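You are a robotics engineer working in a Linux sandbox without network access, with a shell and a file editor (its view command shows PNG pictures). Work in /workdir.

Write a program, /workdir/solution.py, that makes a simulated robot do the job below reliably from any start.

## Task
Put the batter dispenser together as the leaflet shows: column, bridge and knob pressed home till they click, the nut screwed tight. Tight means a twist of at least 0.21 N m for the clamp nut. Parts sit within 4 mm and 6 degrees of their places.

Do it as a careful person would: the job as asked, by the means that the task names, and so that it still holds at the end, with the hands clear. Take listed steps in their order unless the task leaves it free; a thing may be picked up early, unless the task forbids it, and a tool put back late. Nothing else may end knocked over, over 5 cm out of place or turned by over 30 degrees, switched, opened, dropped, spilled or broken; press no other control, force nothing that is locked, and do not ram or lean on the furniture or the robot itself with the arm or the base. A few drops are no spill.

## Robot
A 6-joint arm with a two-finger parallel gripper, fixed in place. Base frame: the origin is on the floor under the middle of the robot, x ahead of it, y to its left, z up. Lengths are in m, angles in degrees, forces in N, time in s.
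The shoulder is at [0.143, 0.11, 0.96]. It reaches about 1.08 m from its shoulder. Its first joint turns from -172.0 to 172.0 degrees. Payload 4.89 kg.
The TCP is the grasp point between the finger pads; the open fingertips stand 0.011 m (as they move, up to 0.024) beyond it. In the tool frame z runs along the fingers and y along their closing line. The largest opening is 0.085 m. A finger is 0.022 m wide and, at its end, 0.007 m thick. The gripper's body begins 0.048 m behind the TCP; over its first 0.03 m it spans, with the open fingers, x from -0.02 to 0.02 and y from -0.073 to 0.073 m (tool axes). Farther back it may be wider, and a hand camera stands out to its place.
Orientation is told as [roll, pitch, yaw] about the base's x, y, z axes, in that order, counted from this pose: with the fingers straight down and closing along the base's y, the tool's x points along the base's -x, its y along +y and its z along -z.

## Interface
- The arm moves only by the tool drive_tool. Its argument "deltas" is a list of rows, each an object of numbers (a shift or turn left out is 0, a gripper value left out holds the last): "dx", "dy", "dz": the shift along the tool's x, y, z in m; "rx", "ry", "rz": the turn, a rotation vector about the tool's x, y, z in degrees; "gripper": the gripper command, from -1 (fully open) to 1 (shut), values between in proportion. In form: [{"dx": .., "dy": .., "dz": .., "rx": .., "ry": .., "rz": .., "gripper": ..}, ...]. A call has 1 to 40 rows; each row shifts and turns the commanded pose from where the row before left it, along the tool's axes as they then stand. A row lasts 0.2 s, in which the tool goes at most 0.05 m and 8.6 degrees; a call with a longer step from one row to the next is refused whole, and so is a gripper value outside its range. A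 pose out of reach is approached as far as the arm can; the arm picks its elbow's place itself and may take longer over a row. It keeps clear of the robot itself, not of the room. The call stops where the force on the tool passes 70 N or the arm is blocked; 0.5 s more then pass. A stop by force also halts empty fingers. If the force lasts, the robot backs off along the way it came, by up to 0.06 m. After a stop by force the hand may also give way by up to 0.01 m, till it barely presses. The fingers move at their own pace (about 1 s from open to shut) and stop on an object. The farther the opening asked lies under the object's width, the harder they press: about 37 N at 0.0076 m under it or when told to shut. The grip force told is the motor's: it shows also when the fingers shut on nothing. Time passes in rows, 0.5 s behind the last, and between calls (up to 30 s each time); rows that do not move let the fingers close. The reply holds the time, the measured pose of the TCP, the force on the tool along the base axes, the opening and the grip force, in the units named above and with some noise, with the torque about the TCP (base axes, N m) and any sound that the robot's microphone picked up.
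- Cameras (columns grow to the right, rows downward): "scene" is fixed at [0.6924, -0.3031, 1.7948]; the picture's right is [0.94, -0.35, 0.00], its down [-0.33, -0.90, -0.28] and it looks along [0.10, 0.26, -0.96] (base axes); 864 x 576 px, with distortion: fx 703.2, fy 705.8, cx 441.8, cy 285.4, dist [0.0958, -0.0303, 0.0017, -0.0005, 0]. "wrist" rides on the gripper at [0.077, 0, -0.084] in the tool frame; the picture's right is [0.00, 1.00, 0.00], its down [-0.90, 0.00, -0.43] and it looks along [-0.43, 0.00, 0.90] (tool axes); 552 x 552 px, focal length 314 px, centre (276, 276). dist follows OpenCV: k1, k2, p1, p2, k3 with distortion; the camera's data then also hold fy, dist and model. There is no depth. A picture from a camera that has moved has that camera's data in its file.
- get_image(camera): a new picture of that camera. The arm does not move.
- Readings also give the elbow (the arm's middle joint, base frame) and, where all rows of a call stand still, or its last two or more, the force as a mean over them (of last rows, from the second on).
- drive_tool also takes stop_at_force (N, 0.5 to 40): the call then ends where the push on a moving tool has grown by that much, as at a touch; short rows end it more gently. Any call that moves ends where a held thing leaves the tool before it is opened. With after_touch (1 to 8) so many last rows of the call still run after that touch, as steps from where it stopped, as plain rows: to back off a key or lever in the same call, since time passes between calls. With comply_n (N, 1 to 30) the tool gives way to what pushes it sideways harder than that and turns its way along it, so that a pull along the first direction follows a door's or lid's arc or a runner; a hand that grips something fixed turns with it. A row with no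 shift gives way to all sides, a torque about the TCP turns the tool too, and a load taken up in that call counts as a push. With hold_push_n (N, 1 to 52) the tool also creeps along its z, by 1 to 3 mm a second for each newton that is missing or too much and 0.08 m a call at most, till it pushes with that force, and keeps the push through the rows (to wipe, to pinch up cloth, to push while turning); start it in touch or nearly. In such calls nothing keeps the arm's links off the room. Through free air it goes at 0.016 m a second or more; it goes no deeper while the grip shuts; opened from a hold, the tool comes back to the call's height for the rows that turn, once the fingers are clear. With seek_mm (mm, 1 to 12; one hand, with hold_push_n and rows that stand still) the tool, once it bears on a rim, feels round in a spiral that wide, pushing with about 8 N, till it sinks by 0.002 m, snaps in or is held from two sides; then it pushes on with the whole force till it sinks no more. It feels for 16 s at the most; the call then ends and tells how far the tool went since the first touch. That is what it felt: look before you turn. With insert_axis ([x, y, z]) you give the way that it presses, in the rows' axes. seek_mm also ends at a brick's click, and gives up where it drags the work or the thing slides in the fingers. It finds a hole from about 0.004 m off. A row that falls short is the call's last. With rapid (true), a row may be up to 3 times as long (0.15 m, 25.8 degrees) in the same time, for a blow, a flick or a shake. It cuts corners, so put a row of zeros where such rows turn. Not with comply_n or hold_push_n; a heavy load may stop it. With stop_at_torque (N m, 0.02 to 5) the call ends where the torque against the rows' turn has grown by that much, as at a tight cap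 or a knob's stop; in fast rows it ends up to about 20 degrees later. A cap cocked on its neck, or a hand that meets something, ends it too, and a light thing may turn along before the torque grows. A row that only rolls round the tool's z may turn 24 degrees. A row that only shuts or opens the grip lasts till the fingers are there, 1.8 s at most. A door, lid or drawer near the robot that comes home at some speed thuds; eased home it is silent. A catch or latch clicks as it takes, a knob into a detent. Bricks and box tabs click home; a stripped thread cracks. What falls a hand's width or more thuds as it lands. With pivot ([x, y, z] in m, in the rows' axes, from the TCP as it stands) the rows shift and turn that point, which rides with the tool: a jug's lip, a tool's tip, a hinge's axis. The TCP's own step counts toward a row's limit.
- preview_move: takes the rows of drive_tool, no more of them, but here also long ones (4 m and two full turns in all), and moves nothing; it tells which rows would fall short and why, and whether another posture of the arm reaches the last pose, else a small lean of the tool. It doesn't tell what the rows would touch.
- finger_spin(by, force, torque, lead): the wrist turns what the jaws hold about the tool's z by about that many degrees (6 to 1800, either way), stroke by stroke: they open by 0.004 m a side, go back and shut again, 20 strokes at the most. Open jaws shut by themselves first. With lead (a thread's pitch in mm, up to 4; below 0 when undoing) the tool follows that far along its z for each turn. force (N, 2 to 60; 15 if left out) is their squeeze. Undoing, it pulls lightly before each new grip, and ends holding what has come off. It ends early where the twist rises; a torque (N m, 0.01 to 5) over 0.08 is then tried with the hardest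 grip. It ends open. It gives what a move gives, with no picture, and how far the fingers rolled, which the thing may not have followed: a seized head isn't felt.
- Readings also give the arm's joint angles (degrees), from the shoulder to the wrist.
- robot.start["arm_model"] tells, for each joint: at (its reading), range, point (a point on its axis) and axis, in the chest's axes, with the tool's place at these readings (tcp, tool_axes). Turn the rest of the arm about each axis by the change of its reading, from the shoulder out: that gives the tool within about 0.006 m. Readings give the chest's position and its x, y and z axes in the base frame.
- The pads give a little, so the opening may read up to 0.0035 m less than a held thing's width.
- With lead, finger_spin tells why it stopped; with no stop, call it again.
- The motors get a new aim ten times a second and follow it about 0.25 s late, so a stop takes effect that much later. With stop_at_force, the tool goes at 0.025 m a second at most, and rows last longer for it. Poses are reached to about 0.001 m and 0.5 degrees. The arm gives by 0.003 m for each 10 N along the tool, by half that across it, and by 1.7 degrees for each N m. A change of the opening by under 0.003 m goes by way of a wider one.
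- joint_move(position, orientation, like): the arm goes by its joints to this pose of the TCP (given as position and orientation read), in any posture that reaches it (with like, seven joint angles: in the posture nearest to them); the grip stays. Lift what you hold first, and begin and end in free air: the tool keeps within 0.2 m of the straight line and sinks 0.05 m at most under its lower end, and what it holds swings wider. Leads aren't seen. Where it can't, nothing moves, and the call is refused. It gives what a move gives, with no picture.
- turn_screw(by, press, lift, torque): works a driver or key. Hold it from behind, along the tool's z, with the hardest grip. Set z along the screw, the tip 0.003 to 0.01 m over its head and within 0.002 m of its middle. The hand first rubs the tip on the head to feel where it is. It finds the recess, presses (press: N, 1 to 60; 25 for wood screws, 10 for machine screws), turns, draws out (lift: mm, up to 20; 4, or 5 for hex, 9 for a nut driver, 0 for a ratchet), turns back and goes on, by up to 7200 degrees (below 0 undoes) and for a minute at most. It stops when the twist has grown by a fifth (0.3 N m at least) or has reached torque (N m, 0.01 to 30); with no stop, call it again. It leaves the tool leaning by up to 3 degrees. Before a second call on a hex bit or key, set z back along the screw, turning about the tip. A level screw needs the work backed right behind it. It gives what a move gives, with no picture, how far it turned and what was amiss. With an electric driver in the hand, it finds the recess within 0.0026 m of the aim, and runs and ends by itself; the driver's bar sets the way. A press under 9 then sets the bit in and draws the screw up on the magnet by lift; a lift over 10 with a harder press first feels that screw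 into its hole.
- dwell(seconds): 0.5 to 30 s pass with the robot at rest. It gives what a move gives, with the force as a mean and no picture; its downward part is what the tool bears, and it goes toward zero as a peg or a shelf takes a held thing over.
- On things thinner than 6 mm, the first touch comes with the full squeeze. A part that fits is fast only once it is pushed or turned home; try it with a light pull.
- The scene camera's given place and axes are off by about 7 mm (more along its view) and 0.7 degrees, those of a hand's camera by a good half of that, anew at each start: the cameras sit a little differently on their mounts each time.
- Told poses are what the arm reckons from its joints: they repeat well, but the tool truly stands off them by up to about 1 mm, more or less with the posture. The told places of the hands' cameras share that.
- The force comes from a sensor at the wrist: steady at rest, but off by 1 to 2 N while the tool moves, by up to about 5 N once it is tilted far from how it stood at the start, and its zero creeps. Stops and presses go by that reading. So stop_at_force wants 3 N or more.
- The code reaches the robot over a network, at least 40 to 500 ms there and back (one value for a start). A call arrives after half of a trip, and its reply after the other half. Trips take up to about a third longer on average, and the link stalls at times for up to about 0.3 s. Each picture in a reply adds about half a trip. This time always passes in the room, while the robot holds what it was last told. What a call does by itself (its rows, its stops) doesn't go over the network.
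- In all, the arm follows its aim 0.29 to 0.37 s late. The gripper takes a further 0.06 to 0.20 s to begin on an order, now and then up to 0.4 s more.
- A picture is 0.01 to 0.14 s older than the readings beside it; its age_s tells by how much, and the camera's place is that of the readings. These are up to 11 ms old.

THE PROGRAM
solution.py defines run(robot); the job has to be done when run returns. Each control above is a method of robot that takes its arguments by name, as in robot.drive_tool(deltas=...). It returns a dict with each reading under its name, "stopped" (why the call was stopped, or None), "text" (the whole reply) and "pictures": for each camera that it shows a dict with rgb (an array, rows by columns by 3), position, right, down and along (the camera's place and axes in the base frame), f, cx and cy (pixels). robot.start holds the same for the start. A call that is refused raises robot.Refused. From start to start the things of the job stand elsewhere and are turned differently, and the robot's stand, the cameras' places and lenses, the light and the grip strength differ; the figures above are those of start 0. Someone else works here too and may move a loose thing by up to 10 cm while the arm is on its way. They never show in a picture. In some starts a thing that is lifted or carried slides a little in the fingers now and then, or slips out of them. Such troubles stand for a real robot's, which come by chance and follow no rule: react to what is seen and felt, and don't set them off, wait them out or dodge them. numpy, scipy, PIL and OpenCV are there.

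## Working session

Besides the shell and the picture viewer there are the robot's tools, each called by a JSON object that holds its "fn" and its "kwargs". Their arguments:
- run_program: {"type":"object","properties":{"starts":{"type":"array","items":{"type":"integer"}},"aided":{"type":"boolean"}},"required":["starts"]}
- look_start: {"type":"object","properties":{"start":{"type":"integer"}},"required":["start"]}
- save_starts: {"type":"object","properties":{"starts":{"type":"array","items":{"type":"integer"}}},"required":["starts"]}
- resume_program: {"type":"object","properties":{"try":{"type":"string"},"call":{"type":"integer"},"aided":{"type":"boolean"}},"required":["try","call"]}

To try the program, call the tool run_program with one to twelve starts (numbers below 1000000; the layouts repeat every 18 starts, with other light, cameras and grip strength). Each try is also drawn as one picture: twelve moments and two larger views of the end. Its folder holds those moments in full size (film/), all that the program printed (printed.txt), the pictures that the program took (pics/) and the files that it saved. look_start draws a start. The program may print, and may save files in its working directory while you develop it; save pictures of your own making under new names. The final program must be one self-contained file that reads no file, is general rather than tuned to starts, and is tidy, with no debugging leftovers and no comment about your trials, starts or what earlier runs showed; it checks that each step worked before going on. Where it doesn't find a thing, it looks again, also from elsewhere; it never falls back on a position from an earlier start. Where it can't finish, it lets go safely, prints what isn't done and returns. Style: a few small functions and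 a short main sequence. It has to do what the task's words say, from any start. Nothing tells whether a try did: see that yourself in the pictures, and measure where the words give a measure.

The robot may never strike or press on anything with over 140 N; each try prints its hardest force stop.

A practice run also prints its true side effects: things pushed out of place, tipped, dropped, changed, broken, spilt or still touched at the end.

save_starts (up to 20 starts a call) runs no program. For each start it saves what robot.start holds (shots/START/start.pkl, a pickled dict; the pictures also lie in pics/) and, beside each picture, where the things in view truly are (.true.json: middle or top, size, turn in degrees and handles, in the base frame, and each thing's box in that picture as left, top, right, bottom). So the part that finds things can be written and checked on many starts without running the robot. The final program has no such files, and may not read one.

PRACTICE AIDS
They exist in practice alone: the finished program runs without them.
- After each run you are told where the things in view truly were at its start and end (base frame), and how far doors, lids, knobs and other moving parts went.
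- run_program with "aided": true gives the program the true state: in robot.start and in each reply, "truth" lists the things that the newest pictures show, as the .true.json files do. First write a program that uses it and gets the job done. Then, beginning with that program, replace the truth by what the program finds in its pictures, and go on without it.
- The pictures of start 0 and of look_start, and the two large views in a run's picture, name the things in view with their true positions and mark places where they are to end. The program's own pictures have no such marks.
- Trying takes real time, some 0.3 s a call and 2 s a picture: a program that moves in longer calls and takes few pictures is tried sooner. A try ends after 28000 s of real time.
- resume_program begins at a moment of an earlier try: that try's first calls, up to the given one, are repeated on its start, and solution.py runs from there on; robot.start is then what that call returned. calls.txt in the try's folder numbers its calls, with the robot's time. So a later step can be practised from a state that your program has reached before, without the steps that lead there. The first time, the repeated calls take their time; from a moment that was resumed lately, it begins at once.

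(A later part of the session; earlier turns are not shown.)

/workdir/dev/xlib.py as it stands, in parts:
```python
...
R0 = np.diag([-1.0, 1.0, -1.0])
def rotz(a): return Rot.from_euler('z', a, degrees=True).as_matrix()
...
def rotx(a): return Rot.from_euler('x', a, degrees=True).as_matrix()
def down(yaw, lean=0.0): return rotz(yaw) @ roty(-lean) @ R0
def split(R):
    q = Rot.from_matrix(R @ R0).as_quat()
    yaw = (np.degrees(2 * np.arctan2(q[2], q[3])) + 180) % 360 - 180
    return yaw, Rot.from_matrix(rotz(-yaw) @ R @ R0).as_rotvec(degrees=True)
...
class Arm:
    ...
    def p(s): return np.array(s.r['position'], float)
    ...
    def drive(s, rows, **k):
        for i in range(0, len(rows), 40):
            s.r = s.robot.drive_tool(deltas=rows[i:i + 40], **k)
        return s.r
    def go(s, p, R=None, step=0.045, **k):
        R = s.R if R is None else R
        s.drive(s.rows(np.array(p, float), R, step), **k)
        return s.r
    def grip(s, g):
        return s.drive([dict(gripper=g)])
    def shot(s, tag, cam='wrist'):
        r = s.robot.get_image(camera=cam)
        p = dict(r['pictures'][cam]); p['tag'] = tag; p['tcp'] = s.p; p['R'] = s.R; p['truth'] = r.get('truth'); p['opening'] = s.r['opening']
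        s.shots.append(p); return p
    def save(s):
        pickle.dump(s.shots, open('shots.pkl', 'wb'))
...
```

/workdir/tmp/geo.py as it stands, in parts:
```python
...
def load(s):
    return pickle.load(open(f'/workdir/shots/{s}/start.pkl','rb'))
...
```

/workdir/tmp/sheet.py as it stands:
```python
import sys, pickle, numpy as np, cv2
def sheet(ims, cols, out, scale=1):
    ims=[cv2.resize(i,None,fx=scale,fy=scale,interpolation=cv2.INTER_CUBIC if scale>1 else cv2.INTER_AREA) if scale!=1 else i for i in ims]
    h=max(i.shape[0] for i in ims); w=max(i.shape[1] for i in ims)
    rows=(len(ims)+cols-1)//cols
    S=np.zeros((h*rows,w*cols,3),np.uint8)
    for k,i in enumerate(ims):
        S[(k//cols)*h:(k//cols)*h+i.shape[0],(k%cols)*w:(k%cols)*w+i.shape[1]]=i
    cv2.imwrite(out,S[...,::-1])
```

```bash
cd /workdir; grep -v "^chest\|^elbow\|^joint" runs/006_start5/printed.txt | cut -c1-220 | head -75
```

```text
go [-11.96  -2.48   1.1 ] [ 0.28 -0.57 -1.2 ] F [-1.0, -0.3, -0.1] t 4.9
still [-12.06  -2.58   1.6 ] [ 0.28 -0.57 -1.2 ] F [-1.3, -0.2, -0.2] t 6.0
still [-12.06  -2.58   1.6 ] [ 0.28 -0.57 -1.2 ] F [-1.4, -0.3, -0.3] t 7.1
again [-11.96  -2.68   0.7 ] [ 0.28 -0.57 -0.7 ] F [-1.1, -0.4, 0.6] t 8.1
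again [-11.56  -1.88   0.5 ] [ 0.21 -0.64 -0.7 ] F [-0.7, -0.2, 1.0] t 9.0
again [-10.26  -1.98  -0.2 ] [ 0.21 -0.78 -0.7 ] F [-0.8, -0.2, 1.0] t 9.9
again [-10.46  -1.98  -0.5 ] [ 0.21 -0.78 -0.7 ] F [-0.6, 0.0, 1.0] t 10.8
dx .2 [-10.46  -1.98  -0.5 ] [ 0.21 -0.78 -0.7 ] F [-0.4, -0.1, 0.6] t 11.7
dx .2 [-10.46  -1.98  -0.5 ] [ 0.21 -0.78 -0.7 ] F [-1.0, 0.0, 0.5] t 12.6
dx .2 [-10.46  -1.98  -0.5 ] [ 0.21 -0.78 -0.7 ] F [-0.7, -0.1, 0.5] t 13.5
go [ 0.2  -0.51  0.2 ] [-0.14  0.   -0.  ] F [-1.4, 0.1, 0.2] t 16.9
still [ 0.4  -0.31  0.4 ] [-0.14 -0.    0.1 ] F [-0.9, -0.2, 0.0] t 18.0
still [ 0.4  -0.31  0.4 ] [-0.14 -0.    0.1 ] F [-1.3, -0.5, -0.2] t 19.1
again [-0.3   0.29  0.4 ] [-0.14 -0.    0.1 ] F [-0.9, -0.1, 0.0] t 20.0
again [ 0.3  -0.31 -0.8 ] [-0.14 -0.    0.1 ] F [-0.5, -0.4, 0.2] t 20.9
again [-0.5  -0.21  0.4 ] [ 0.42 -0.   -0.4 ] F [-0.6, 0.2, 0.2] t 21.8
again [-0.5  -0.01  0.7 ] [-0.35 -0.07  0.2 ] F [-1.4, -0.3, 0.7] t 22.7
dx .2 [-0.5  -0.01  0.7 ] [-0.35 -0.07  0.2 ] F [-1.6, 0.1, 0.4] t 23.7
dx .2 [-0.5   0.09  0.7 ] [-0.35 -0.07  0.2 ] F [-1.2, 0.3, 0.7] t 24.6
dx .2 [-0.5  -0.01  0.7 ] [-0.35 -0.07  0.2 ] F [-1.4, 0.5, 0.7] t 25.5
grip -1 0.0852 0.3 26.4
   touch 0.751 [-1.5, -0.2, 1.6] stopped in row 15: the force on the tool changed by as much as was asked; the commanded pose now lies on the row's line, as far along as the tool got 31.1
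   rest 0.7511 [-1.3, -0.5, 1.2]
grip -0.75 0.0744 0.0 34.7
   touch 0.7552 [-1.4, -0.3, 1.2] stopped in row 13: the force on the tool changed by as much as was asked; the commanded pose now lies on the row's line, as far along as the tool got 38.8
   rest 0.7552 [-0.9, -0.3, 1.3]
grip -0.5 0.0644 0.1 42.1
   touch 0.758 [-0.7, -1.0, 1.5] stopped in row 11: the force on the tool changed by as much as was asked; the commanded pose now lies on the row's line, as far along as the tool got 46.0
   rest 0.758 [-0.6, -0.4, 0.9]
grip -0.25 0.0532 0.0 49.3
   touch 0.7607 [-0.8, 0.2, 0.8] stopped in row 10: the force on the tool changed by as much as was asked; the commanded pose now lies on the row's line, as far along as the tool got 52.7
   rest 0.7608 [-0.5, -0.2, 0.5]
grip 0 0.0424 0.1 56.1
   touch 0.7624 [-1.2, -1.1, 1.8] stopped in row 9: the force on the tool changed by as much as was asked; the commanded pose now lies on the row's line, as far along as the tool got 59.5
   rest 0.7624 [-0.6, -0.6, 2.0]
grip 0.25 0.0324 0.1 62.8
   touch 0.7638 [-0.3, -0.8, 1.7] stopped in row 9: the force on the tool changed by as much as was asked; the commanded pose now lies on the row's line, as far along as the tool got 66.0
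   rest 0.7638 [-0.5, -0.7, 1.0]
grip 0.5 0.0212 0.0 69.6
   touch 0.7645 [-1.2, -0.7, 1.6] stopped in row 8: the force on the tool changed by as much as was asked; the commanded pose now lies on the row's line, as far along as the tool got 72.9
   rest 0.7645 [-1.5, -0.2, 1.1]
grip 0.75 0.0104 0.1 76.2
   touch 0.7646 [-0.8, 0.3, 1.9] stopped in row 8: the force on the tool changed by as much as was asked; the commanded pose now lies on the row's line, as far along as the tool got 79.3
   rest 0.7646 [-0.8, -0.2, 1.4]
grip 1 0.0 30.4 82.7
   touch 0.7643 [-0.9, 0.0, 0.8] stopped in row 8: the force on the tool changed by as much as was asked; the commanded pose now lies on the row's line, as far along as the tool got 86.0
   rest 0.7644 [-0.6, -0.2, 0.4]
clock: 88.2
position: [0.9662, -0.0386, 0.7749]
orientation: [0.0, 0.1, -45.2]
wrist_force: [-1.6, 0.0, 0.1]
moment: [0.0, -0.21, -0.01]
opening: 0.0
grip_force: 30.0
clock: 90.0
position: [0.9658, -0.0385, 0.7641]
orientation: [0.1, 0.0, -45.2]
wrist_force: [-5.5, 0.9, 16.8]
mean force: [-3.72, 0.55, 10.07]
moment: [-0.02, 0.0, 0.02]
opening: 0.0
grip_force: 30.2
[ 0.97 -0.04  0.76] [-5.4, 1.0, 16.5]
[ 0.97 -0.04  0.76] [-4.6, 0.6, 13.3]
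[ 0.97 -0.04  0.76] [-4.6, 0.4, 13.5]
{'stopped': None, 'text': 'would fall short: row 1 (row 1: joint 3 at its end (1 is at the shoulder); short by 0.497 m and 0.0 degrees; no clear posture reaches the last pose from here)', 'would fall short': 'row 1 (row 
```

```bash
cd /workdir
cat > dev/x4.py <<'E'
np.set_printoptions(suppress=True, precision=1, linewidth=150)
W = rotz(-45); B = W @ np.array([0.46 - 0.0007, 0.435 - 0.0007, 0.74])
def w(u, v, z): return B + W @ np.array([u, v, z]) / 1000
def tip(x): return min(24.6, -32.1 + math.sqrt(57.15 ** 2 - (x / 2 - 5) ** 2))
def G(x): return 1 - 2 * x / 85
def say(a, tag):
    t = [l for l in a.r['text'].split('\n') if not l.split(':')[0] in ('clock', 'position', 'orientation', 'wrist_force', 'moment', 'opening', 'grip_force', 'joint angles', 'elbow', 'chest position', 'chest axes', "joints allow a turn about the tool's z of")]
    print(tag, W.T @ (a.p - B) * 1e3, a.r['orientation'], 'F', W.T @ a.r['wrist_force'], 'M', np.round(W.T @ a.r['moment'] * 100), 'o', a.r['opening'], a.r['grip_force'], 't', a.r['clock'], t)
def over(a, u, v, z, yaw, zt=300, lean=0):
    a.go(np.r_[a.p[:2], 0.74 + zt / 1e3]); a.go(w(u, v, zt), down(yaw, lean)); a.go(w(u, v, z), down(yaw, lean), step=0.02)
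def pick(a, u, v, z, yaw, width, zt=300, slack=14):
    a.grip(G(min(85, width + slack)))
    over(a, u, v, z + 30, yaw, zt)
    a.go(w(u, v, z), down(yaw), step=0.005, stop_at_force=6); say(a, 'down')
    a.grip(1); a.drive([{}] * 3); say(a, 'grip'); a.shot('grip')
    a.go(w(u, v, z + 40), down(yaw), step=0.01); a.drive([{}] * 3); say(a, 'lift'); a.shot('lift')
def letgo(a, width, up=40):
    a.grip(G(min(85, width + 10))); say(a, 'open'); a.go(a.p + [0, 0, up / 1e3], step=0.01); a.shot('left')
def run(robot):
    a = Arm(robot)
    for R in (down(0, 0), rotz(0) @ rotx(-90) @ R0 , down(90, 80), down(0, 75)):
        pass
    pick(a, -70, 40, 26 - 10 + tip(56), 135, 56, 250)
    over(a, 30, 175, 55, 135, 250); a.shot('over'); say(a, 'over')
    a.go(w(30, 175, 33 - 10 + tip(56) - 4), down(135), step=0.002, stop_at_force=5); say(a, 'place')
    letgo(a, 56)
    pick(a, 40, 40, 34 - 8 + tip(48), -45, 48, 200)
    over(a, 30, 175, 75, -45, 200); a.shot('over'); say(a, 'over')
    a.go(w(30, 175, 43 - 8 + tip(48) - 4), down(-45), step=0.002, stop_at_force=5); say(a, 'place')
    letgo(a, 48)
    pick(a, -214, 40, 8 + 130 - 24 + tip(20), 45, 20, 260)
    over(a, -65, 175, 42 + 130 + 6, 45, 260); a.shot('over'); say(a, 'over')
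    a.go(w(-65, 175, 125), down(45), step=0.002, stop_at_force=5); say(a, 'place')
    for i in range(3):
        a.go(a.p - [0, 0, 0.012], down(45), step=0.001, stop_at_force=8); say(a, 'press')
    a.shot('pressed')
    a.drive([dict(dz=-0.001)] * 15, stop_at_force=40); say(a, 'back')
    letgo(a, 20, 80)
    a.go(w(-65, 100, 330)); a.shot('s', 'scene')
    a.save()
E
cat dev/xlib.py dev/x4.py > solution.py
```

```text
(no output)
```

{"fn": "run_program", "kwargs": {"starts": [5], "aided": true}}

```text
start 5: the program ran to its end; ended at 100 s after 64 calls; force stops 0; side effects: none; picture: runs/007_start5/film.png
truly, at the start (base frame, m): drip pan middle [0.612, 0.06, 0.757], turned -45.0 degrees; drip grate middle [0.689, -0.018, 0.761], turned -45.0 degrees; ring arm middle [0.573, 0.21, 0.752], turned -40.0 degrees; batter hopper middle [0.779, -0.116, 0.801], turned -45.0 degrees; plunger rod middle [0.551, 0.121, 0.822], turned -45.0 degrees; return spring middle [0.69, -0.251, 0.758], turned -55.0 degrees; stand column middle [0.51, 0.162, 0.833], turned -45.0 degrees; clamp nut middle [0.706, -0.164, 0.756], turned 135.0 degrees; guide bridge middle [0.609, -0.056, 0.759], turned -45.0 degrees; plunger knob middle [0.51, -0.065, 0.755], turned -138.0 degrees; draining board middle [0.633, -0.018, 0.755], turned -45.0 degrees
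truly, at the end (base frame, m): drip pan middle [0.777, 0.084, 0.763], turned -45.0 degrees; drip grate middle [0.777, 0.084, 0.771], turned -45.0 degrees; ring arm middle [0.573, 0.21, 0.752], turned -40.0 degrees; batter hopper middle [0.779, -0.116, 0.801], turned -45.0 degrees; plunger rod middle [0.551, 0.121, 0.822], turned -45.0 degrees; return spring middle [0.69, -0.251, 0.758], turned -55.0 degrees; stand column middle [0.711, 0.152, 0.832], turned -45.0 degrees; clamp nut middle [0.706, -0.164, 0.756], turned 135.0 degrees; guide bridge middle [0.609, -0.056, 0.759], turned -45.0 degrees; plunger knob middle [0.51, -0.065, 0.755], turned -138.0 degrees; dispenser base middle [0.757, 0.106, 0.761], turned -45.0 degrees; draining board middle [0.633, -0.018, 0.755], turned -45.0 degrees
. ] [-0.1, 0.2, -45.0] F [-0.6 -0.8  1.3] M [12. -9.  1.] o 0.0476 40.9 t 45.1 ['mean force: [-1.08, -0.14, 1.0]']
lift [39.6 39.2 87.3] [-0.1, -0.4, -45.0] F [ 0.1 -1.1 -0.3] M [13.  1. -1.] o 0.0476 41.5 t 48.3 ['mean force: [-0.64, -0.37, -0.37]']
over [ 29.9 174.8  75.8] [0.0, -0.2, -45.0] F [-0.5 -0.5  0.6] M [ 6. -4.  2.] o 0.0476 40.3 t 53.3 []
place [ 29.9 174.5  58. ] [0.0, 0.1, -45.0] F [-0.8 -1.1  1.5] M [15. -9.  1.] o 0.0476 41.0 t 56.6 ["stopped in row 12: the force on the tool changed by as much as was asked; the commanded pose now lies on the row's line, as far along as the tool got"]
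open [ 29.9 174.5  58. ] [0.0, 0.1, -45.0] F [-0.6 -0.8  1.5] M [11. -8.  1.] o 0.0584 0.0 t 58.3 ['mean force: [-1.16, -0.19, 1.58]']
down [-213.7   39.9  138.8] [-0.2, 0.0, 44.8] F [-0.4 -0.4  0.5] M [ 6. -6.  1.] o 0.0345 0.0 t 69.9 []
grip [-213.7   39.9  139. ] [-0.2, 0.0, 44.8] F [-0.5 -0.6  0.8] M [10. -8.  1.] o 0.02 41.6 t 72.8 ['mean force: [-0.63, -0.01, 0.69]']
lift [-214.6   40.4  178.4] [-0.2, 0.0, 44.8] F [-1.3 -0.4 -2.6] M [  6. -18.   1.] o 0.02 42.2 t 75.7 ['mean force: [-1.1, 0.61, -2.71]']
over [-65.4 174.4 177.1] [-0.1, 0.0, 44.9] F [-0.4 -1.  -1.2] M [13. -6.  2.] o 0.02 42.0 t 80.4 []
place [-64.4 175.  137. ] [-0.1, 0.1, 44.9] F [ 0.9 -1.3 -2.5] M [11. -7.  1.] o 0.02 41.9 t 85.8 ['heard: snap', "stopped in row 24: the force on the tool changed by as much as was asked; the commanded pose now lies on the row's line, as far along as the tool got"]
press [-64.4 175.  137. ] [-0.1, 0.1, 44.9] F [ 0.2 -1.1  0. ] M [ 6. -6.  2.] o 0.02 41.5 t 87.8 ["stopped in row 7: the force on the tool changed by as much as was asked; the commanded pose now lies on the row's line, as far along as the tool got"]
press [-64.5 174.9 137. ] [-0.1, 0.0, 44.9] F [-0.1 -0.  -0.1] M [  1. -16.   2.] o 0.02 42.1 t 89.7 ["stopped in row 6: the force on the tool changed by as much as was asked; the commanded pose now lies on the row's line, as far along as the tool got"]
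press [-64.5 174.9 137. ] [-0.1, 0.0, 44.9] F [-0.4 -0.2  0.1] M [  3. -17.   2.] o 0.02 41.8 t 91.6 ["stopped in row 6: the force on the tool changed by as much as was asked; the commanded pose now lies on the row's line, as far along as the tool got"]
back [-65.  174.7 151.9] [-0.1, 0.0, 44.9] F [ 2.3  0.3 -2.6] M [ -6. -25.   1.] o 0.02 42.1 t 95.5 ['heard: pop']
open [-65.  174.7 151.9] [-0.1, 0.0, 44.9] F [-0.4 -0.5 -0.5] M [ 6. -5. -1.] o 0.0304 0.1 t 96.6 ['mean force: [-0.19, -0.64, -1.13]']
```

```bash
cd /workdir; head -14 runs/007_start5/printed.txt | cut -c1-150; python3 - <<'E'
import sys; sys.path.insert(0,'/workdir/tmp')
from sheet import *
S=pickle.load(open('/workdir/runs/007_start5/shots.pkl','rb'))
print([(i,s['tag']) for i,s in enumerate(S)])
g=lambda a:(255*(a/255)**0.7).astype(np.uint8)
sheet([g(S[i]['rgb']) for i in (1,2,6,10,11)]+[g(S[-1]['rgb'][:552,150:702])],3,'/workdir/tmp/a.png',1)
E
```

```text
down [-70.2  40.2  36.7] [0.1, 0.0, 135.3] F [ 0.  -1.1  0.7] M [15.  1.  2.] o 0.0705 0.1 t 11.0 []
grip [-70.3  40.2  37. ] [0.0, 0.0, 135.3] F [-0.6 -1.3  0.7] M [18. -8.  2.] o 0.056 41.1 t 14.2 ['mean force: [-1.41, -0.33, 0.66]']
lift [-70.2  40.2  75.3] [0.0, 0.0, 134.8] F [-0.7 -0.7 -1.1] M [ 11. -11.   0.] o 0.056 40.7 t 17.2 ['mean force: [-1.21, -0.24, -0.98]']
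over [ 29.2 175.4  54.3] [0.1, -0.1, 135.3] F [-0.5 -0.4 -0.4] M [ 5. -6.  3.] o 0.056 41.7 t 23.1 []
place [ 29.8 175.2  43.1] [0.0, 0.0, 135.1] F [-0.7 -0.1  0.6] M [11. -9.  1.] o 0.056 40.8 t 25.5 ["stopped in row 8: the force on the tool changed b
open [ 29.8 175.2  43.1] [0.0, 0.0, 135.1] F [-1.  -0.3  0.9] M [  2. -12.   2.] o 0.066 0.0 t 26.8 ['mean force: [-0.82, 0.31, 0.6]']
down [39.8 40.2 47.8] [0.1, 0.2, -45.0] F [-0.7 -1.3  1. ] M [ 17. -10.   2.] o 0.062 0.0 t 41.6 []
grip [39.8 40.2 48. ] [-0.1, 0.2, -45.0] F [-0.6 -0.8  1.3] M [12. -9.  1.] o 0.0476 40.9 t 45.1 ['mean force: [-1.08, -0.14, 1.0]']
lift [39.6 39.2 87.3] [-0.1, -0.4, -45.0] F [ 0.1 -1.1 -0.3] M [13.  1. -1.] o 0.0476 41.5 t 48.3 ['mean force: [-0.64, -0.37, -0.37]']
over [ 29.9 174.8  75.8] [0.0, -0.2, -45.0] F [-0.5 -0.5  0.6] M [ 6. -4.  2.] o 0.0476 40.3 t 53.3 []
place [ 29.9 174.5  58. ] [0.0, 0.1, -45.0] F [-0.8 -1.1  1.5] M [15. -9.  1.] o 0.0476 41.0 t 56.6 ["stopped in row 12: the force on the tool changed
open [ 29.9 174.5  58. ] [0.0, 0.1, -45.0] F [-0.6 -0.8  1.5] M [11. -8.  1.] o 0.0584 0.0 t 58.3 ['mean force: [-1.16, -0.19, 1.58]']
down [-213.7   39.9  138.8] [-0.2, 0.0, 44.8] F [-0.4 -0.4  0.5] M [ 6. -6.  1.] o 0.0345 0.0 t 69.9 []
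grip [-213.7   39.9  139. ] [-0.2, 0.0, 44.8] F [-0.5 -0.6  0.8] M [10. -8.  1.] o 0.02 41.6 t 72.8 ['mean force: [-0.63, -0.01, 0.69]']
[(0, 'grip'), (1, 'lift'), (2, 'over'), (3, 'left'), (4, 'grip'), (5, 'lift'), (6, 'over'), (7, 'left'), (8, 'grip'), (9, 'lift'), (10, 'over'), (11, 'pressed'), (12, 'left'), (13, 's')]
```

View /workdir/tmp/a.png

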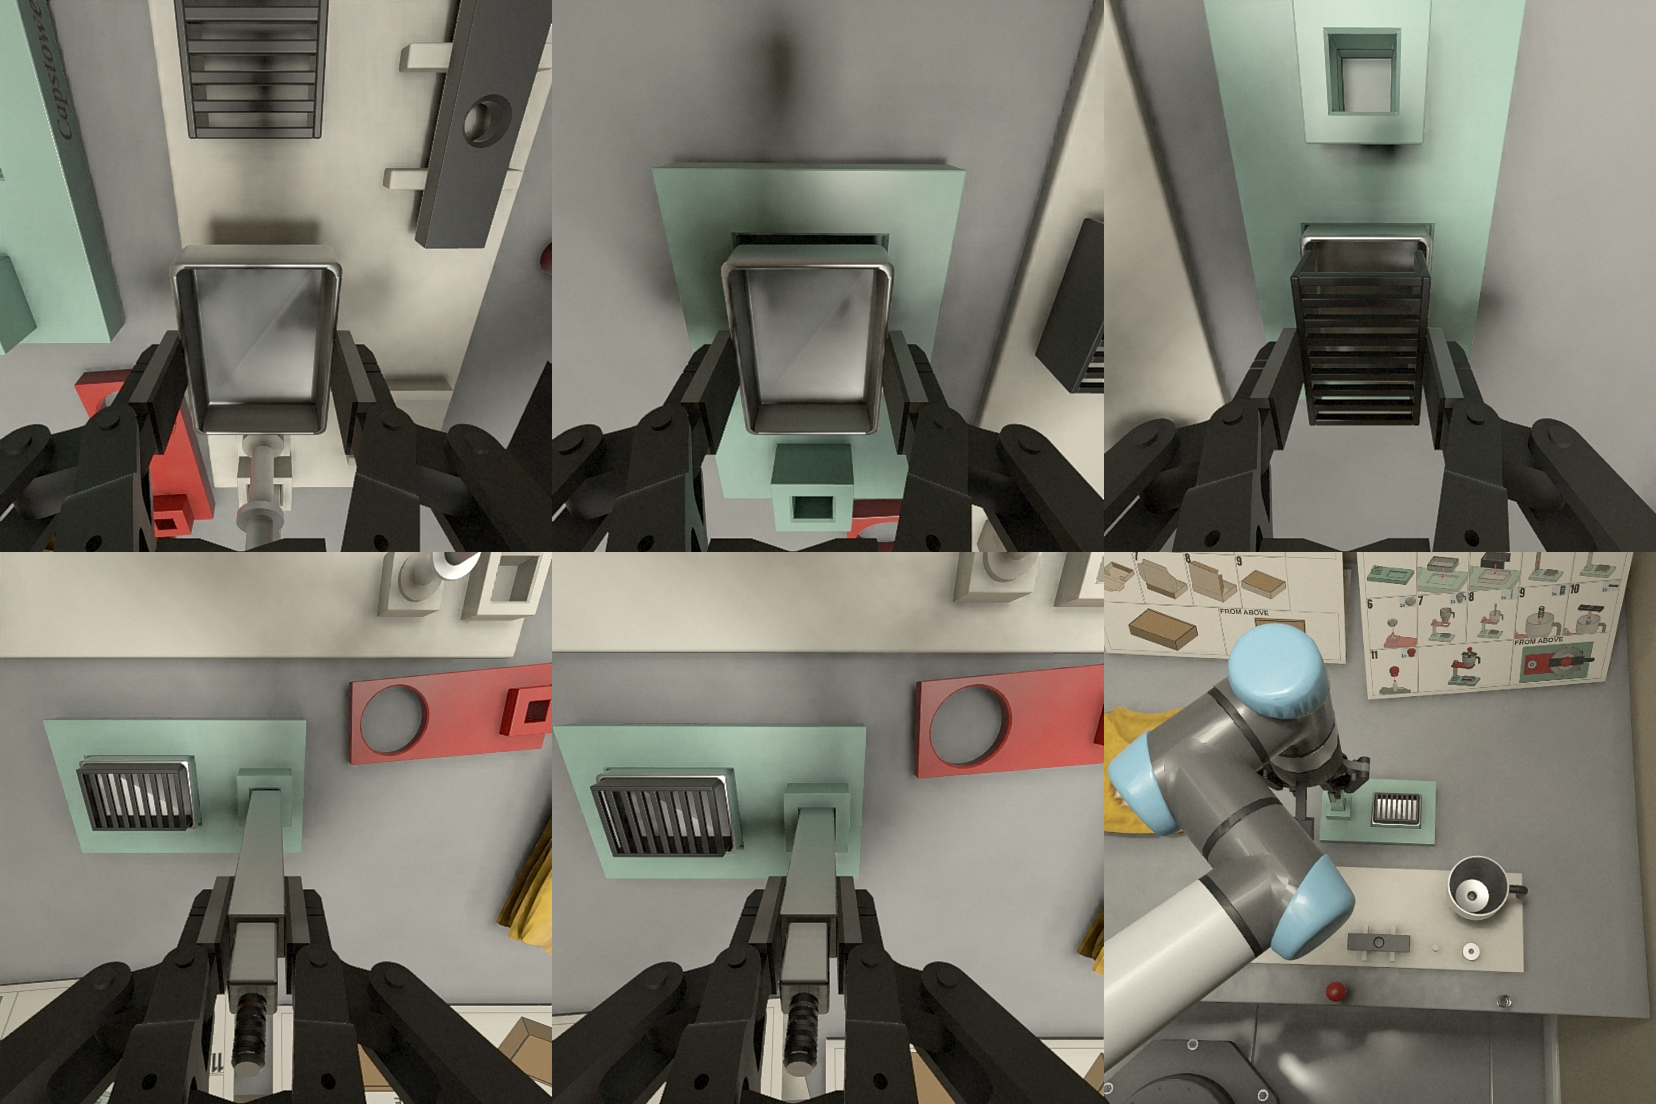

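View /workdir/runs/007_start5/film.png

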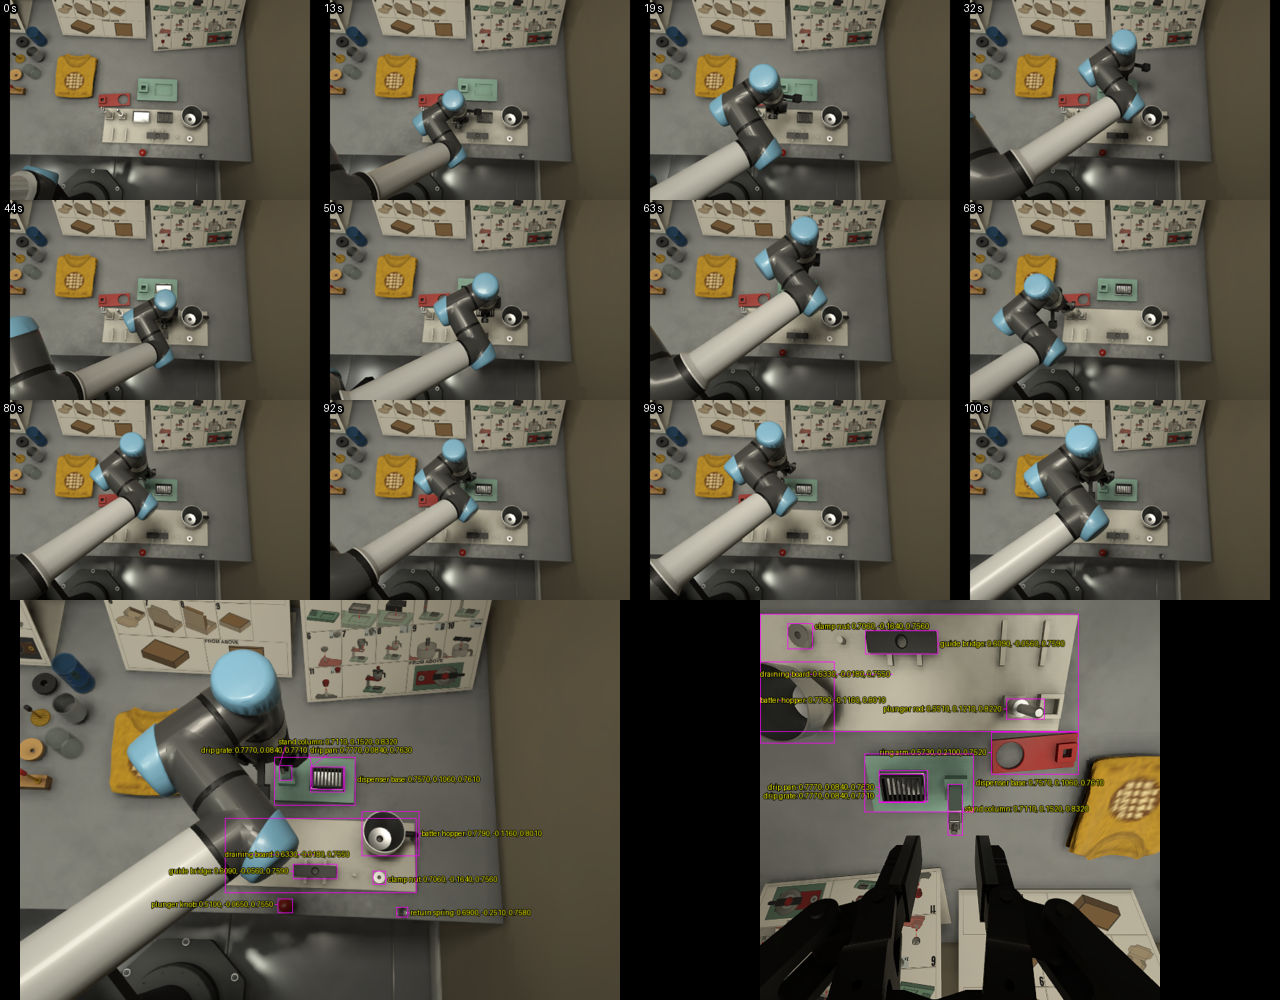

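```bash
cd /workdir; tail -14 runs/007_start5/calls.txt; python3 - <<'E'
s=open('/workdir/dev/x4.py').read()
s=s[:s.index('def run(robot)')]
s=s.replace("def say(a, tag):","def say(a, tag):\n    a.r['text'] = a.r['text'].replace(\"the force on the tool changed by as much as was asked; the commanded pose now lies on the row's line, as far along as the tool got\", 'force')")
open('/workdir/dev/xh.py','w').write(s)
E
cat > dev/x5.py <<'E'
def run(robot):
    a = Arm(robot)
    letgo(a, 20, 80)
    c = W.T @ (np.array([0.573, 0.21, 0.74]) + rotz(-40) @ [-0.0543, -0.0003, 0] - B) * 1e3
    pick(a, c[0], c[1], 13.5 + tip(32), -40, 32, 280)
    over(a, -65, 175, 180 + 13.5 + tip(32), -45, 280); a.shot('over'); say(a, 'over')
    a.go(w(-65, 175, 130 + 13.5 + tip(32)), down(-45), step=0.002, stop_at_force=5); say(a, 'place')
    a.shot('placed')
    letgo(a, 32)
    pick(a, 155, -52, 8 + 5 + tip(28), 45, 28, 280)
    over(a, -65, 175, 180 + 5 + tip(28), 45, 280); a.shot('over'); say(a, 'over')
    a.go(w(-65, 175, 156 + 5 + tip(28)), down(45), step=0.002, stop_at_force=4); say(a, 'place')
    a.shot('placed')
    a.r = robot.finger_spin(by=720, force=15, torque=0.28, lead=1.25); say(a, 'spin')
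    a.shot('spun')
    a.save()
E
cat dev/xlib.py dev/xh.py dev/x5.py > solution.py
```

```text
51 78.7 s drive_tool
52 80.4 s drive_tool
53 80.5 s get_image
54 85.8 s drive_tool
55 87.8 s drive_tool
56 89.7 s drive_tool
57 91.6 s drive_tool
58 91.7 s get_image
59 95.5 s drive_tool
60 96.6 s drive_tool
61 98.9 s drive_tool
62 99.0 s get_image
63 100.3 s drive_tool
64 100.4 s get_image
```

{"fn": "resume_program", "kwargs": {"try": "007_start5", "call": 57, "aided": true}}

```text
start 5: the program ran to its end; ended at 190 s after 42 calls; force stops 0; side effects: none; picture: runs/008_start5/film.png
truly, at the start (base frame, m): drip pan middle [0.612, 0.06, 0.757], turned -45.0 degrees; drip grate middle [0.689, -0.018, 0.761], turned -45.0 degrees; ring arm middle [0.573, 0.21, 0.752], turned -40.0 degrees; batter hopper middle [0.779, -0.116, 0.801], turned -45.0 degrees; plunger rod middle [0.551, 0.121, 0.822], turned -45.0 degrees; return spring middle [0.69, -0.251, 0.758], turned -55.0 degrees; stand column middle [0.51, 0.162, 0.833], turned -45.0 degrees; clamp nut middle [0.706, -0.164, 0.756], turned 135.0 degrees; guide bridge middle [0.609, -0.056, 0.759], turned -45.0 degrees; plunger knob middle [0.51, -0.065, 0.755], turned -138.0 degrees; draining board middle [0.633, -0.018, 0.755], turned -45.0 degrees
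truly, at the end (base frame, m): drip pan middle [0.777, 0.084, 0.763], turned -45.0 degrees; drip grate middle [0.777, 0.084, 0.771], turned -45.0 degrees; ring arm middle [0.749, 0.114, 0.896], turned -45.0 degrees; batter hopper middle [0.779, -0.116, 0.801], turned -45.0 degrees; return spring middle [0.69, -0.251, 0.758], turned -55.0 degrees; stand column middle [0.711, 0.152, 0.831], turned -45.0 degrees; clamp nut middle [0.71, 0.151, 0.921], turned 132.0 degrees; guide bridge middle [0.609, -0.056, 0.759], turned -45.0 degrees; plunger knob middle [0.51, -0.065, 0.755], turned -138.0 degrees; dispenser base middle [0.757, 0.106, 0.761], turned -45.0 degrees; draining board middle [0.633, -0.018, 0.755], turned -45.0 degrees; folded yellow t-shirt middle [0.519, 0.421, 0.771], turned -44.0 degrees; folded yellow t-shirt middle [0.524, 0.431, 0.75], turned -46.0 degrees; leaflet middle [1.109, 0.218, 0.873], turned -38.0 degrees; leaflet middle [0.821, 0.567, 0.873], turned -45.0 degrees
open [-65.4 174.9 137.2] [-0.1, 0.0, 44.9] F [-0.3 -1.1  0.7] M [15. -4.  0.] o 0.0304 0.1 t 92.7 ['mean force: [-0.73, -0.26, 0.32]']
down [-257.1  113.8   37.8] [0.2, -0.2, -39.8] F [-0.4 -0.7  0.4] M [ 8. -7.  3.] o 0.0464 0.1 t 105.5 []
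grip [-257.1  113.8   37.9] [0.2, -0.2, -39.8] F [ 0.8 -0.4  0.9] M [-4. 15.  1.] o 0.032 42.0 t 108.4 ['mean force: [-0.7, -0.04, 0.94]']
lift [-256.7  114.5   77.4] [-0.3, 0.2, -40.3] F [-0.5 -0.8 -3. ] M [11.  1.  0.] o 0.032 42.0 t 111.3 ['mean force: [-0.81, -0.16, -2.58]']
over [-66.4 175.6 217.6] [0.1, 0.0, -45.0] F [-0.4 -0.9 -1.6] M [13.  3.  2.] o 0.032 41.5 t 116.5 []
place [-65.3 175.8 194.9] [0.1, 0.0, -45.0] F [-0.7 -1.  -1.2] M [14. -1.  1.] o 0.032 41.4 t 120.3 ['stopped in row 15: force']
open [-64.2 176.3 194.8] [0.1, 0.0, -45.0] F [-0.6 -1.1  0.7] M [16. -8.  2.] o 0.0416 0.1 t 121.7 ['mean force: [-0.99, 0.03, -0.01]']
down [155.2 -51.9  37.5] [0.1, -0.1, 45.1] F [-0.7 -0.4  0.7] M [  5. -11.   4.] o 0.0416 0.0 t 133.8 []
grip [155.5 -52.   37.9] [-0.2, 0.1, 45.0] F [-0.4 -0.4  0.8] M [10. -3.  0.] o 0.0279 41.3 t 136.6 ['mean force: [-0.68, -0.07, 0.52]']
lift [154.5 -52.   76.9] [-0.2, 0.1, 45.0] F [-0.4 -1.3 -1.5] M [18. -5. -1.] o 0.0279 41.8 t 139.5 ['mean force: [-1.0, -0.82, -1.18]']
over [-64.2 175.3 209.8] [0.2, -0.1, 45.0] F [-1.4 -0.8  0. ] M [ 10. -18.   2.] o 0.0279 41.9 t 145.4 []
place [-64.1 175.4 207.3] [0.2, -0.2, 45.0] F [-0.8 -1.1  1. ] M [ 13. -13.   2.] o 0.0279 42.4 t 146.8 ['stopped in row 4: force']
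spin [-65.2 174.9 210. ] [0.0, -0.3, -135.4] F [ 0.1 -0.8  0.2] M [10.  1.  1.] o 0.042 0.1 t 189.8 ['mean force: [-0.61, -0.47, 0.63]', 'fingers rolled: 720.0', 'strokes: 5']
```

```bash
cd /workdir; sed -n '70,85p' runs/008_start5/calls.txt; cat > dev/x6.py <<'E'
def run(robot):
    a = Arm(robot)
    Z = 13.5 + tip(32)
    for du, dv, yaw, mode in [(0, 0, 0, 'plain'), (1.5, 0, 0, 'plain'), (0, 1.5, 0, 'comply'), (1.5, 1.5, 0, 'seek'), (0, 0, 3, 'comply'), (0, 0, 3, 'seek'), (0, -2, 0, 'hold')]:
        a.go(w(-65 + du, 175 + dv, 163 + Z), down(-45 + yaw), step=0.005); print(); say(a, f'{mode} {du} {dv} {yaw}')
        if mode == 'plain':
            a.go(w(-65 + du, 175 + dv, 130 + Z), down(-45 + yaw), step=0.002, stop_at_force=20)
        elif mode == 'comply':
            a.go(w(-65 + du, 175 + dv, 130 + Z), down(-45 + yaw), step=0.002, stop_at_force=20, comply_n=2)
        elif mode == 'hold':
            a.drive([{}] * 15, hold_push_n=12, comply_n=2)
        else:
            a.go(w(-65 + du, 175 + dv, 130 + Z), down(-45 + yaw), step=0.002, stop_at_force=4); say(a, 'touch')
            a.drive([{}] * 5, hold_push_n=15, seek_mm=4)
        say(a, 'end'); print('foot', (a.p[2] - 0.74) * 1e3 - Z)
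        a.go(np.r_[a.p[:2], w(0, 0, 163 + Z)[2]], step=0.004); say(a, 'up')
    a.shot('x')
    a.save()
E
cat dev/xlib.py dev/xh.py dev/x6.py > solution.py
```

```text
70 111.3 s drive_tool
71 111.4 s get_image
72 113.2 s drive_tool
73 115.0 s drive_tool
74 116.5 s drive_tool
75 116.6 s get_image
76 120.3 s drive_tool
77 120.3 s get_image
78 121.7 s drive_tool
79 123.4 s drive_tool
80 123.5 s get_image
81 124.5 s drive_tool
82 125.6 s drive_tool
83 128.9 s drive_tool
84 131.8 s drive_tool
85 133.8 s drive_tool
```

{"fn": "resume_program", "kwargs": {"try": "008_start5", "call": 74, "aided": true}}

```text
start 5: the program ran to its end; ended at 164 s after 24 calls; force stops 0; side effects: bd arm is still touched; picture: runs/009_start5/film.png
truly, at the start (base frame, m): drip pan middle [0.612, 0.06, 0.757], turned -45.0 degrees; drip grate middle [0.689, -0.018, 0.761], turned -45.0 degrees; ring arm middle [0.573, 0.21, 0.752], turned -40.0 degrees; batter hopper middle [0.779, -0.116, 0.801], turned -45.0 degrees; plunger rod middle [0.551, 0.121, 0.822], turned -45.0 degrees; return spring middle [0.69, -0.251, 0.758], turned -55.0 degrees; stand column middle [0.51, 0.162, 0.833], turned -45.0 degrees; clamp nut middle [0.706, -0.164, 0.756], turned 135.0 degrees; guide bridge middle [0.609, -0.056, 0.759], turned -45.0 degrees; plunger knob middle [0.51, -0.065, 0.755], turned -138.0 degrees; draining board middle [0.633, -0.018, 0.755], turned -45.0 degrees
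truly, at the end (base frame, m): drip pan middle [0.777, 0.084, 0.763], turned -45.0 degrees; drip grate middle [0.777, 0.084, 0.771], turned -45.0 degrees; ring arm middle [0.748, 0.113, 0.909], turned -45.0 degrees; batter hopper middle [0.779, -0.116, 0.801], turned -45.0 degrees; plunger rod middle [0.551, 0.121, 0.822], turned -45.0 degrees; return spring middle [0.69, -0.251, 0.758], turned -55.0 degrees; stand column middle [0.711, 0.152, 0.831], turned -44.0 degrees; clamp nut middle [0.706, -0.164, 0.756], turned 135.0 degrees; guide bridge middle [0.609, -0.056, 0.759], turned -45.0 degrees; plunger knob middle [0.51, -0.065, 0.755], turned -138.0 degrees; dispenser base middle [0.757, 0.106, 0.761], turned -45.0 degrees; draining board middle [0.633, -0.018, 0.755], turned -45.0 degrees; folded yellow t-shirt middle [0.519, 0.421, 0.771], turned -44.0 degrees; folded yellow t-shirt middle [0.524, 0.431, 0.75], turned -46.0 degrees; leaflet middle [1.109, 0.218, 0.873], turned -38.0 degrees; leaflet middle [0.821, 0.567, 0.873], turned -45.0 degrees
 41.6 t 128.7 []

comply 0 1.5 0 [-65.2 176.5 200.6] [-0.2, -0.1, -45.0] F [-0.1 -0.9 -2.1] M [13.  6.  0.] o 0.032 42.0 t 129.6 []
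end [-65.2 176.3 194.2] [0.3, 0.0, -45.0] F [-0.8 -1.8  1.6] M [4. 5. 2.] o 0.032 41.9 t 132.1 ['stopped in row 10: force']
foot 156.7186082555007
up [-65.7 176.8 200.3] [0.3, 0.1, -45.0] F [-0.4 -1.1 -2.6] M [14.  3.  3.] o 0.032 42.0 t 133.2 []

seek 1.5 1.5 0 [-62.8 176.4 200.7] [-0.2, -0.4, -45.0] F [-0.9 -0.4 -2. ] M [ 2. -6.  2.] o 0.032 41.9 t 134.2 []
touch [-62.7 176.7 196.8] [-0.2, -0.3, -45.0] F [-0.6 -1.  -1.7] M [14.  0.  2.] o 0.032 42.0 t 135.6 ['stopped in row 4: force']
end [-65.9 175.9 174. ] [-0.2, -0.1, -45.0] F [ 0.2 -0.9  0.9] M [11.  6. -1.] o 0.032 41.4 t 142.1 ['mean force: [-2.07, 0.04, 5.54]', 'the tool went since the first touch: [-0.0027, 0.0018, -0.0229]', 'stopped in row 5: it sank and bears again, or is held from two sides; the commanded pose is now the measured one']
foot 136.5186082555007
up [-65.5 176.  200.1] [-0.3, -0.1, -45.0] F [-0.8 -0.4 -2.2] M [ 5. -5.  1.] o 0.032 41.6 t 144.2 []

comply 0 0 3 [-65.1 175.2 200.7] [-0.1, -0.2, -42.1] F [-0.6 -0.8 -1.9] M [ 9. -1. -1.] o 0.032 41.5 t 145.1 []
end [-65.7 175.7 194.2] [0.3, 0.1, -42.3] F [-1.1 -0.4 -1.9] M [ 2. -8.  0.] o 0.032 41.7 t 147.6 ['heard: pop', 'stopped in row 10: force']
foot 156.7186082555007
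up [-65.9 175.7 200.1] [0.2, 0.2, -42.3] F [-0.6 -0.8 -2.5] M [11.  1. -1.] o 0.032 42.0 t 148.8 []

seek 0 0 3 [-64.8 175.7 200.4] [0.2, -0.2, -41.8] F [-0.8 -0.5 -2. ] M [ 5. -4. -1.] o 0.032 41.9 t 149.7 []
touch [-64.8 175.3 194.9] [0.2, -0.1, -41.9] F [-2.8 -0.5 -1. ] M [9. 5. 0.] o 0.032 42.0 t 151.5 ['heard: snap', 'stopped in row 6: force']
end [-66.1 175.6 173.9] [0.2, -0.6, -42.4] F [-1.1 -0.6  1.6] M [11.  0.  1.] o 0.032 41.7 t 156.5 ['mean force: [-2.69, 0.84, 4.51]', 'the tool went since the first touch: [-0.0003, 0.0006, -0.0205]', 'stopped in row 5: it sank and bears again, or is held from two sides; the commanded pose is now the measured one']
foot 136.41860825550071
up [-66.4 175.6 200.1] [0.1, -0.6, -42.4] F [ 0.  -0.8 -1.8] M [11.  6.  0.] o 0.032 41.2 t 158.6 []

hold 0 -2 0 [-64.5 172.4 200.5] [0.1, 0.1, -44.9] F [-0.4 -0.2 -2.9] M [1. 4. 0.] o 0.032 41.9 t 159.5 []
end [-65.2 174.4 194.3] [1.0, 0.0, -44.7] F [-1.8  1.6  9.8] M [19.  5.  3.] o 0.032 41.8 t 163.2 ['mean force: [-0.13, 1.95, 8.69]']
foot 156.8186082555007
up [-65.2 173.7 195.6] [0.7, 0.3, -44.7] F [-0.5  0.5 -1.1] M [5. 2. 3.] o 0.032 42.1 t 164.3 []
```

```bash
cd /workdir; head -14 runs/009_start5/printed.txt | cut -c1-200; ls runs
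```

```text
plain 0 0 0 [-64.9 175.7 200.2] [0.1, 0.0, -45.0] F [-0.2 -0.9 -1.6] M [11.  5.  1.] o 0.032 41.9 t 118.1 []
end [-65.8 175.6 173.9] [0.2, 0.0, -45.0] F [-5.4 -2.5 12.3] M [4. 5. 1.] o 0.032 42.0 t 122.2 []
foot 136.41860825550071
up [-65.3 175.5 193.5] [0.1, 0.2, -45.0] F [-3.5 -0.2 -4.1] M [ 3. 17. -1.] o 0.032 41.9 t 124.3 []

plain 1.5 0 0 [-62.7 174.3 201.2] [-0.4, -0.3, -45.0] F [-2.7 -0.3 -3.1] M [ 5. -2.  1.] o 0.032 41.7 t 125.4 []
end [-62.7 175.6 196.9] [-0.1, -0.1, -45.0] F [ 0.2 -0.4  1.4] M [3. 8. 1.] o 0.032 42.0 t 127.8 ['stopped in row 9: force']
foot 159.41860825550063
up [-62.6 175.4 200. ] [-0.2, -0.1, -45.0] F [-0.4 -0.1 -1.8] M [1. 2. 0.] o 0.032 41.6 t 128.7 []

comply 0 1.5 0 [-65.2 176.5 200.6] [-0.2, -0.1, -45.0] F [-0.1 -0.9 -2.1] M [13.  6.  0.] o 0.032 42.0 t 129.6 []
end [-65.2 176.3 194.2] [0.3, 0.0, -45.0] F [-0.8 -1.8  1.6] M [4. 5. 2.] o 0.032 41.9 t 132.1 ['stopped in row 10: force']
foot 156.7186082555007
002_start13
003_start8
004_start5
005_start5
006_start5
007_start5
008_start5
009_start5
```

```bash
cd /workdir
cat >> dev/xh.py <<'E'
def insert(a, u, v, z, Z, yaw, push=12):
    a.go(w(u, v, z + Z - 3), down(yaw), step=0.002, stop_at_force=4); say(a, 'touch'); print('  foot', (a.p[2] - 0.74) * 1e3 - Z)
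    for i in range(2):
        if (a.p[2] - 0.74) * 1e3 - Z < z + 1.2: break
        a.drive([{}] * 5, hold_push_n=push, seek_mm=4); say(a, 'seek'); print('  foot', (a.p[2] - 0.74) * 1e3 - Z)
E
cat > dev/x7.py <<'E'
def run(robot):
    a = Arm(robot)
    insert(a, -65.5, 175.6, 136, 13.5 + tip(32), -45)
    letgo(a, 32)
    Z = 5 + tip(28)
    pick(a, 155, -52, 8 + Z, 45, 28, 280)
    over(a, -65, 175, 180 + Z, 45, 280); a.shot('over'); say(a, 'over')
    a.go(w(-65, 175, 156 + Z), down(45), step=0.002, stop_at_force=4); say(a, 'place'); print('  foot', (a.p[2] - 0.74) * 1e3 - Z)
    a.shot('placed')
    a.drive([{}] * 5, hold_push_n=6, seek_mm=3); say(a, 'seek'); print('  foot', (a.p[2] - 0.74) * 1e3 - Z)
    for i in range(4):
        a.r = robot.finger_spin(by=720, force=15, torque=0.28, lead=1.25); say(a, 'spin'); print('  foot', (a.p[2] - 0.74) * 1e3 - Z)
        a.shot('spun')
        if a.r['stopped']: break
    a.save()
E
cat dev/xlib.py dev/xh.py dev/x7.py > solution.py
```

```text
(no output)
```

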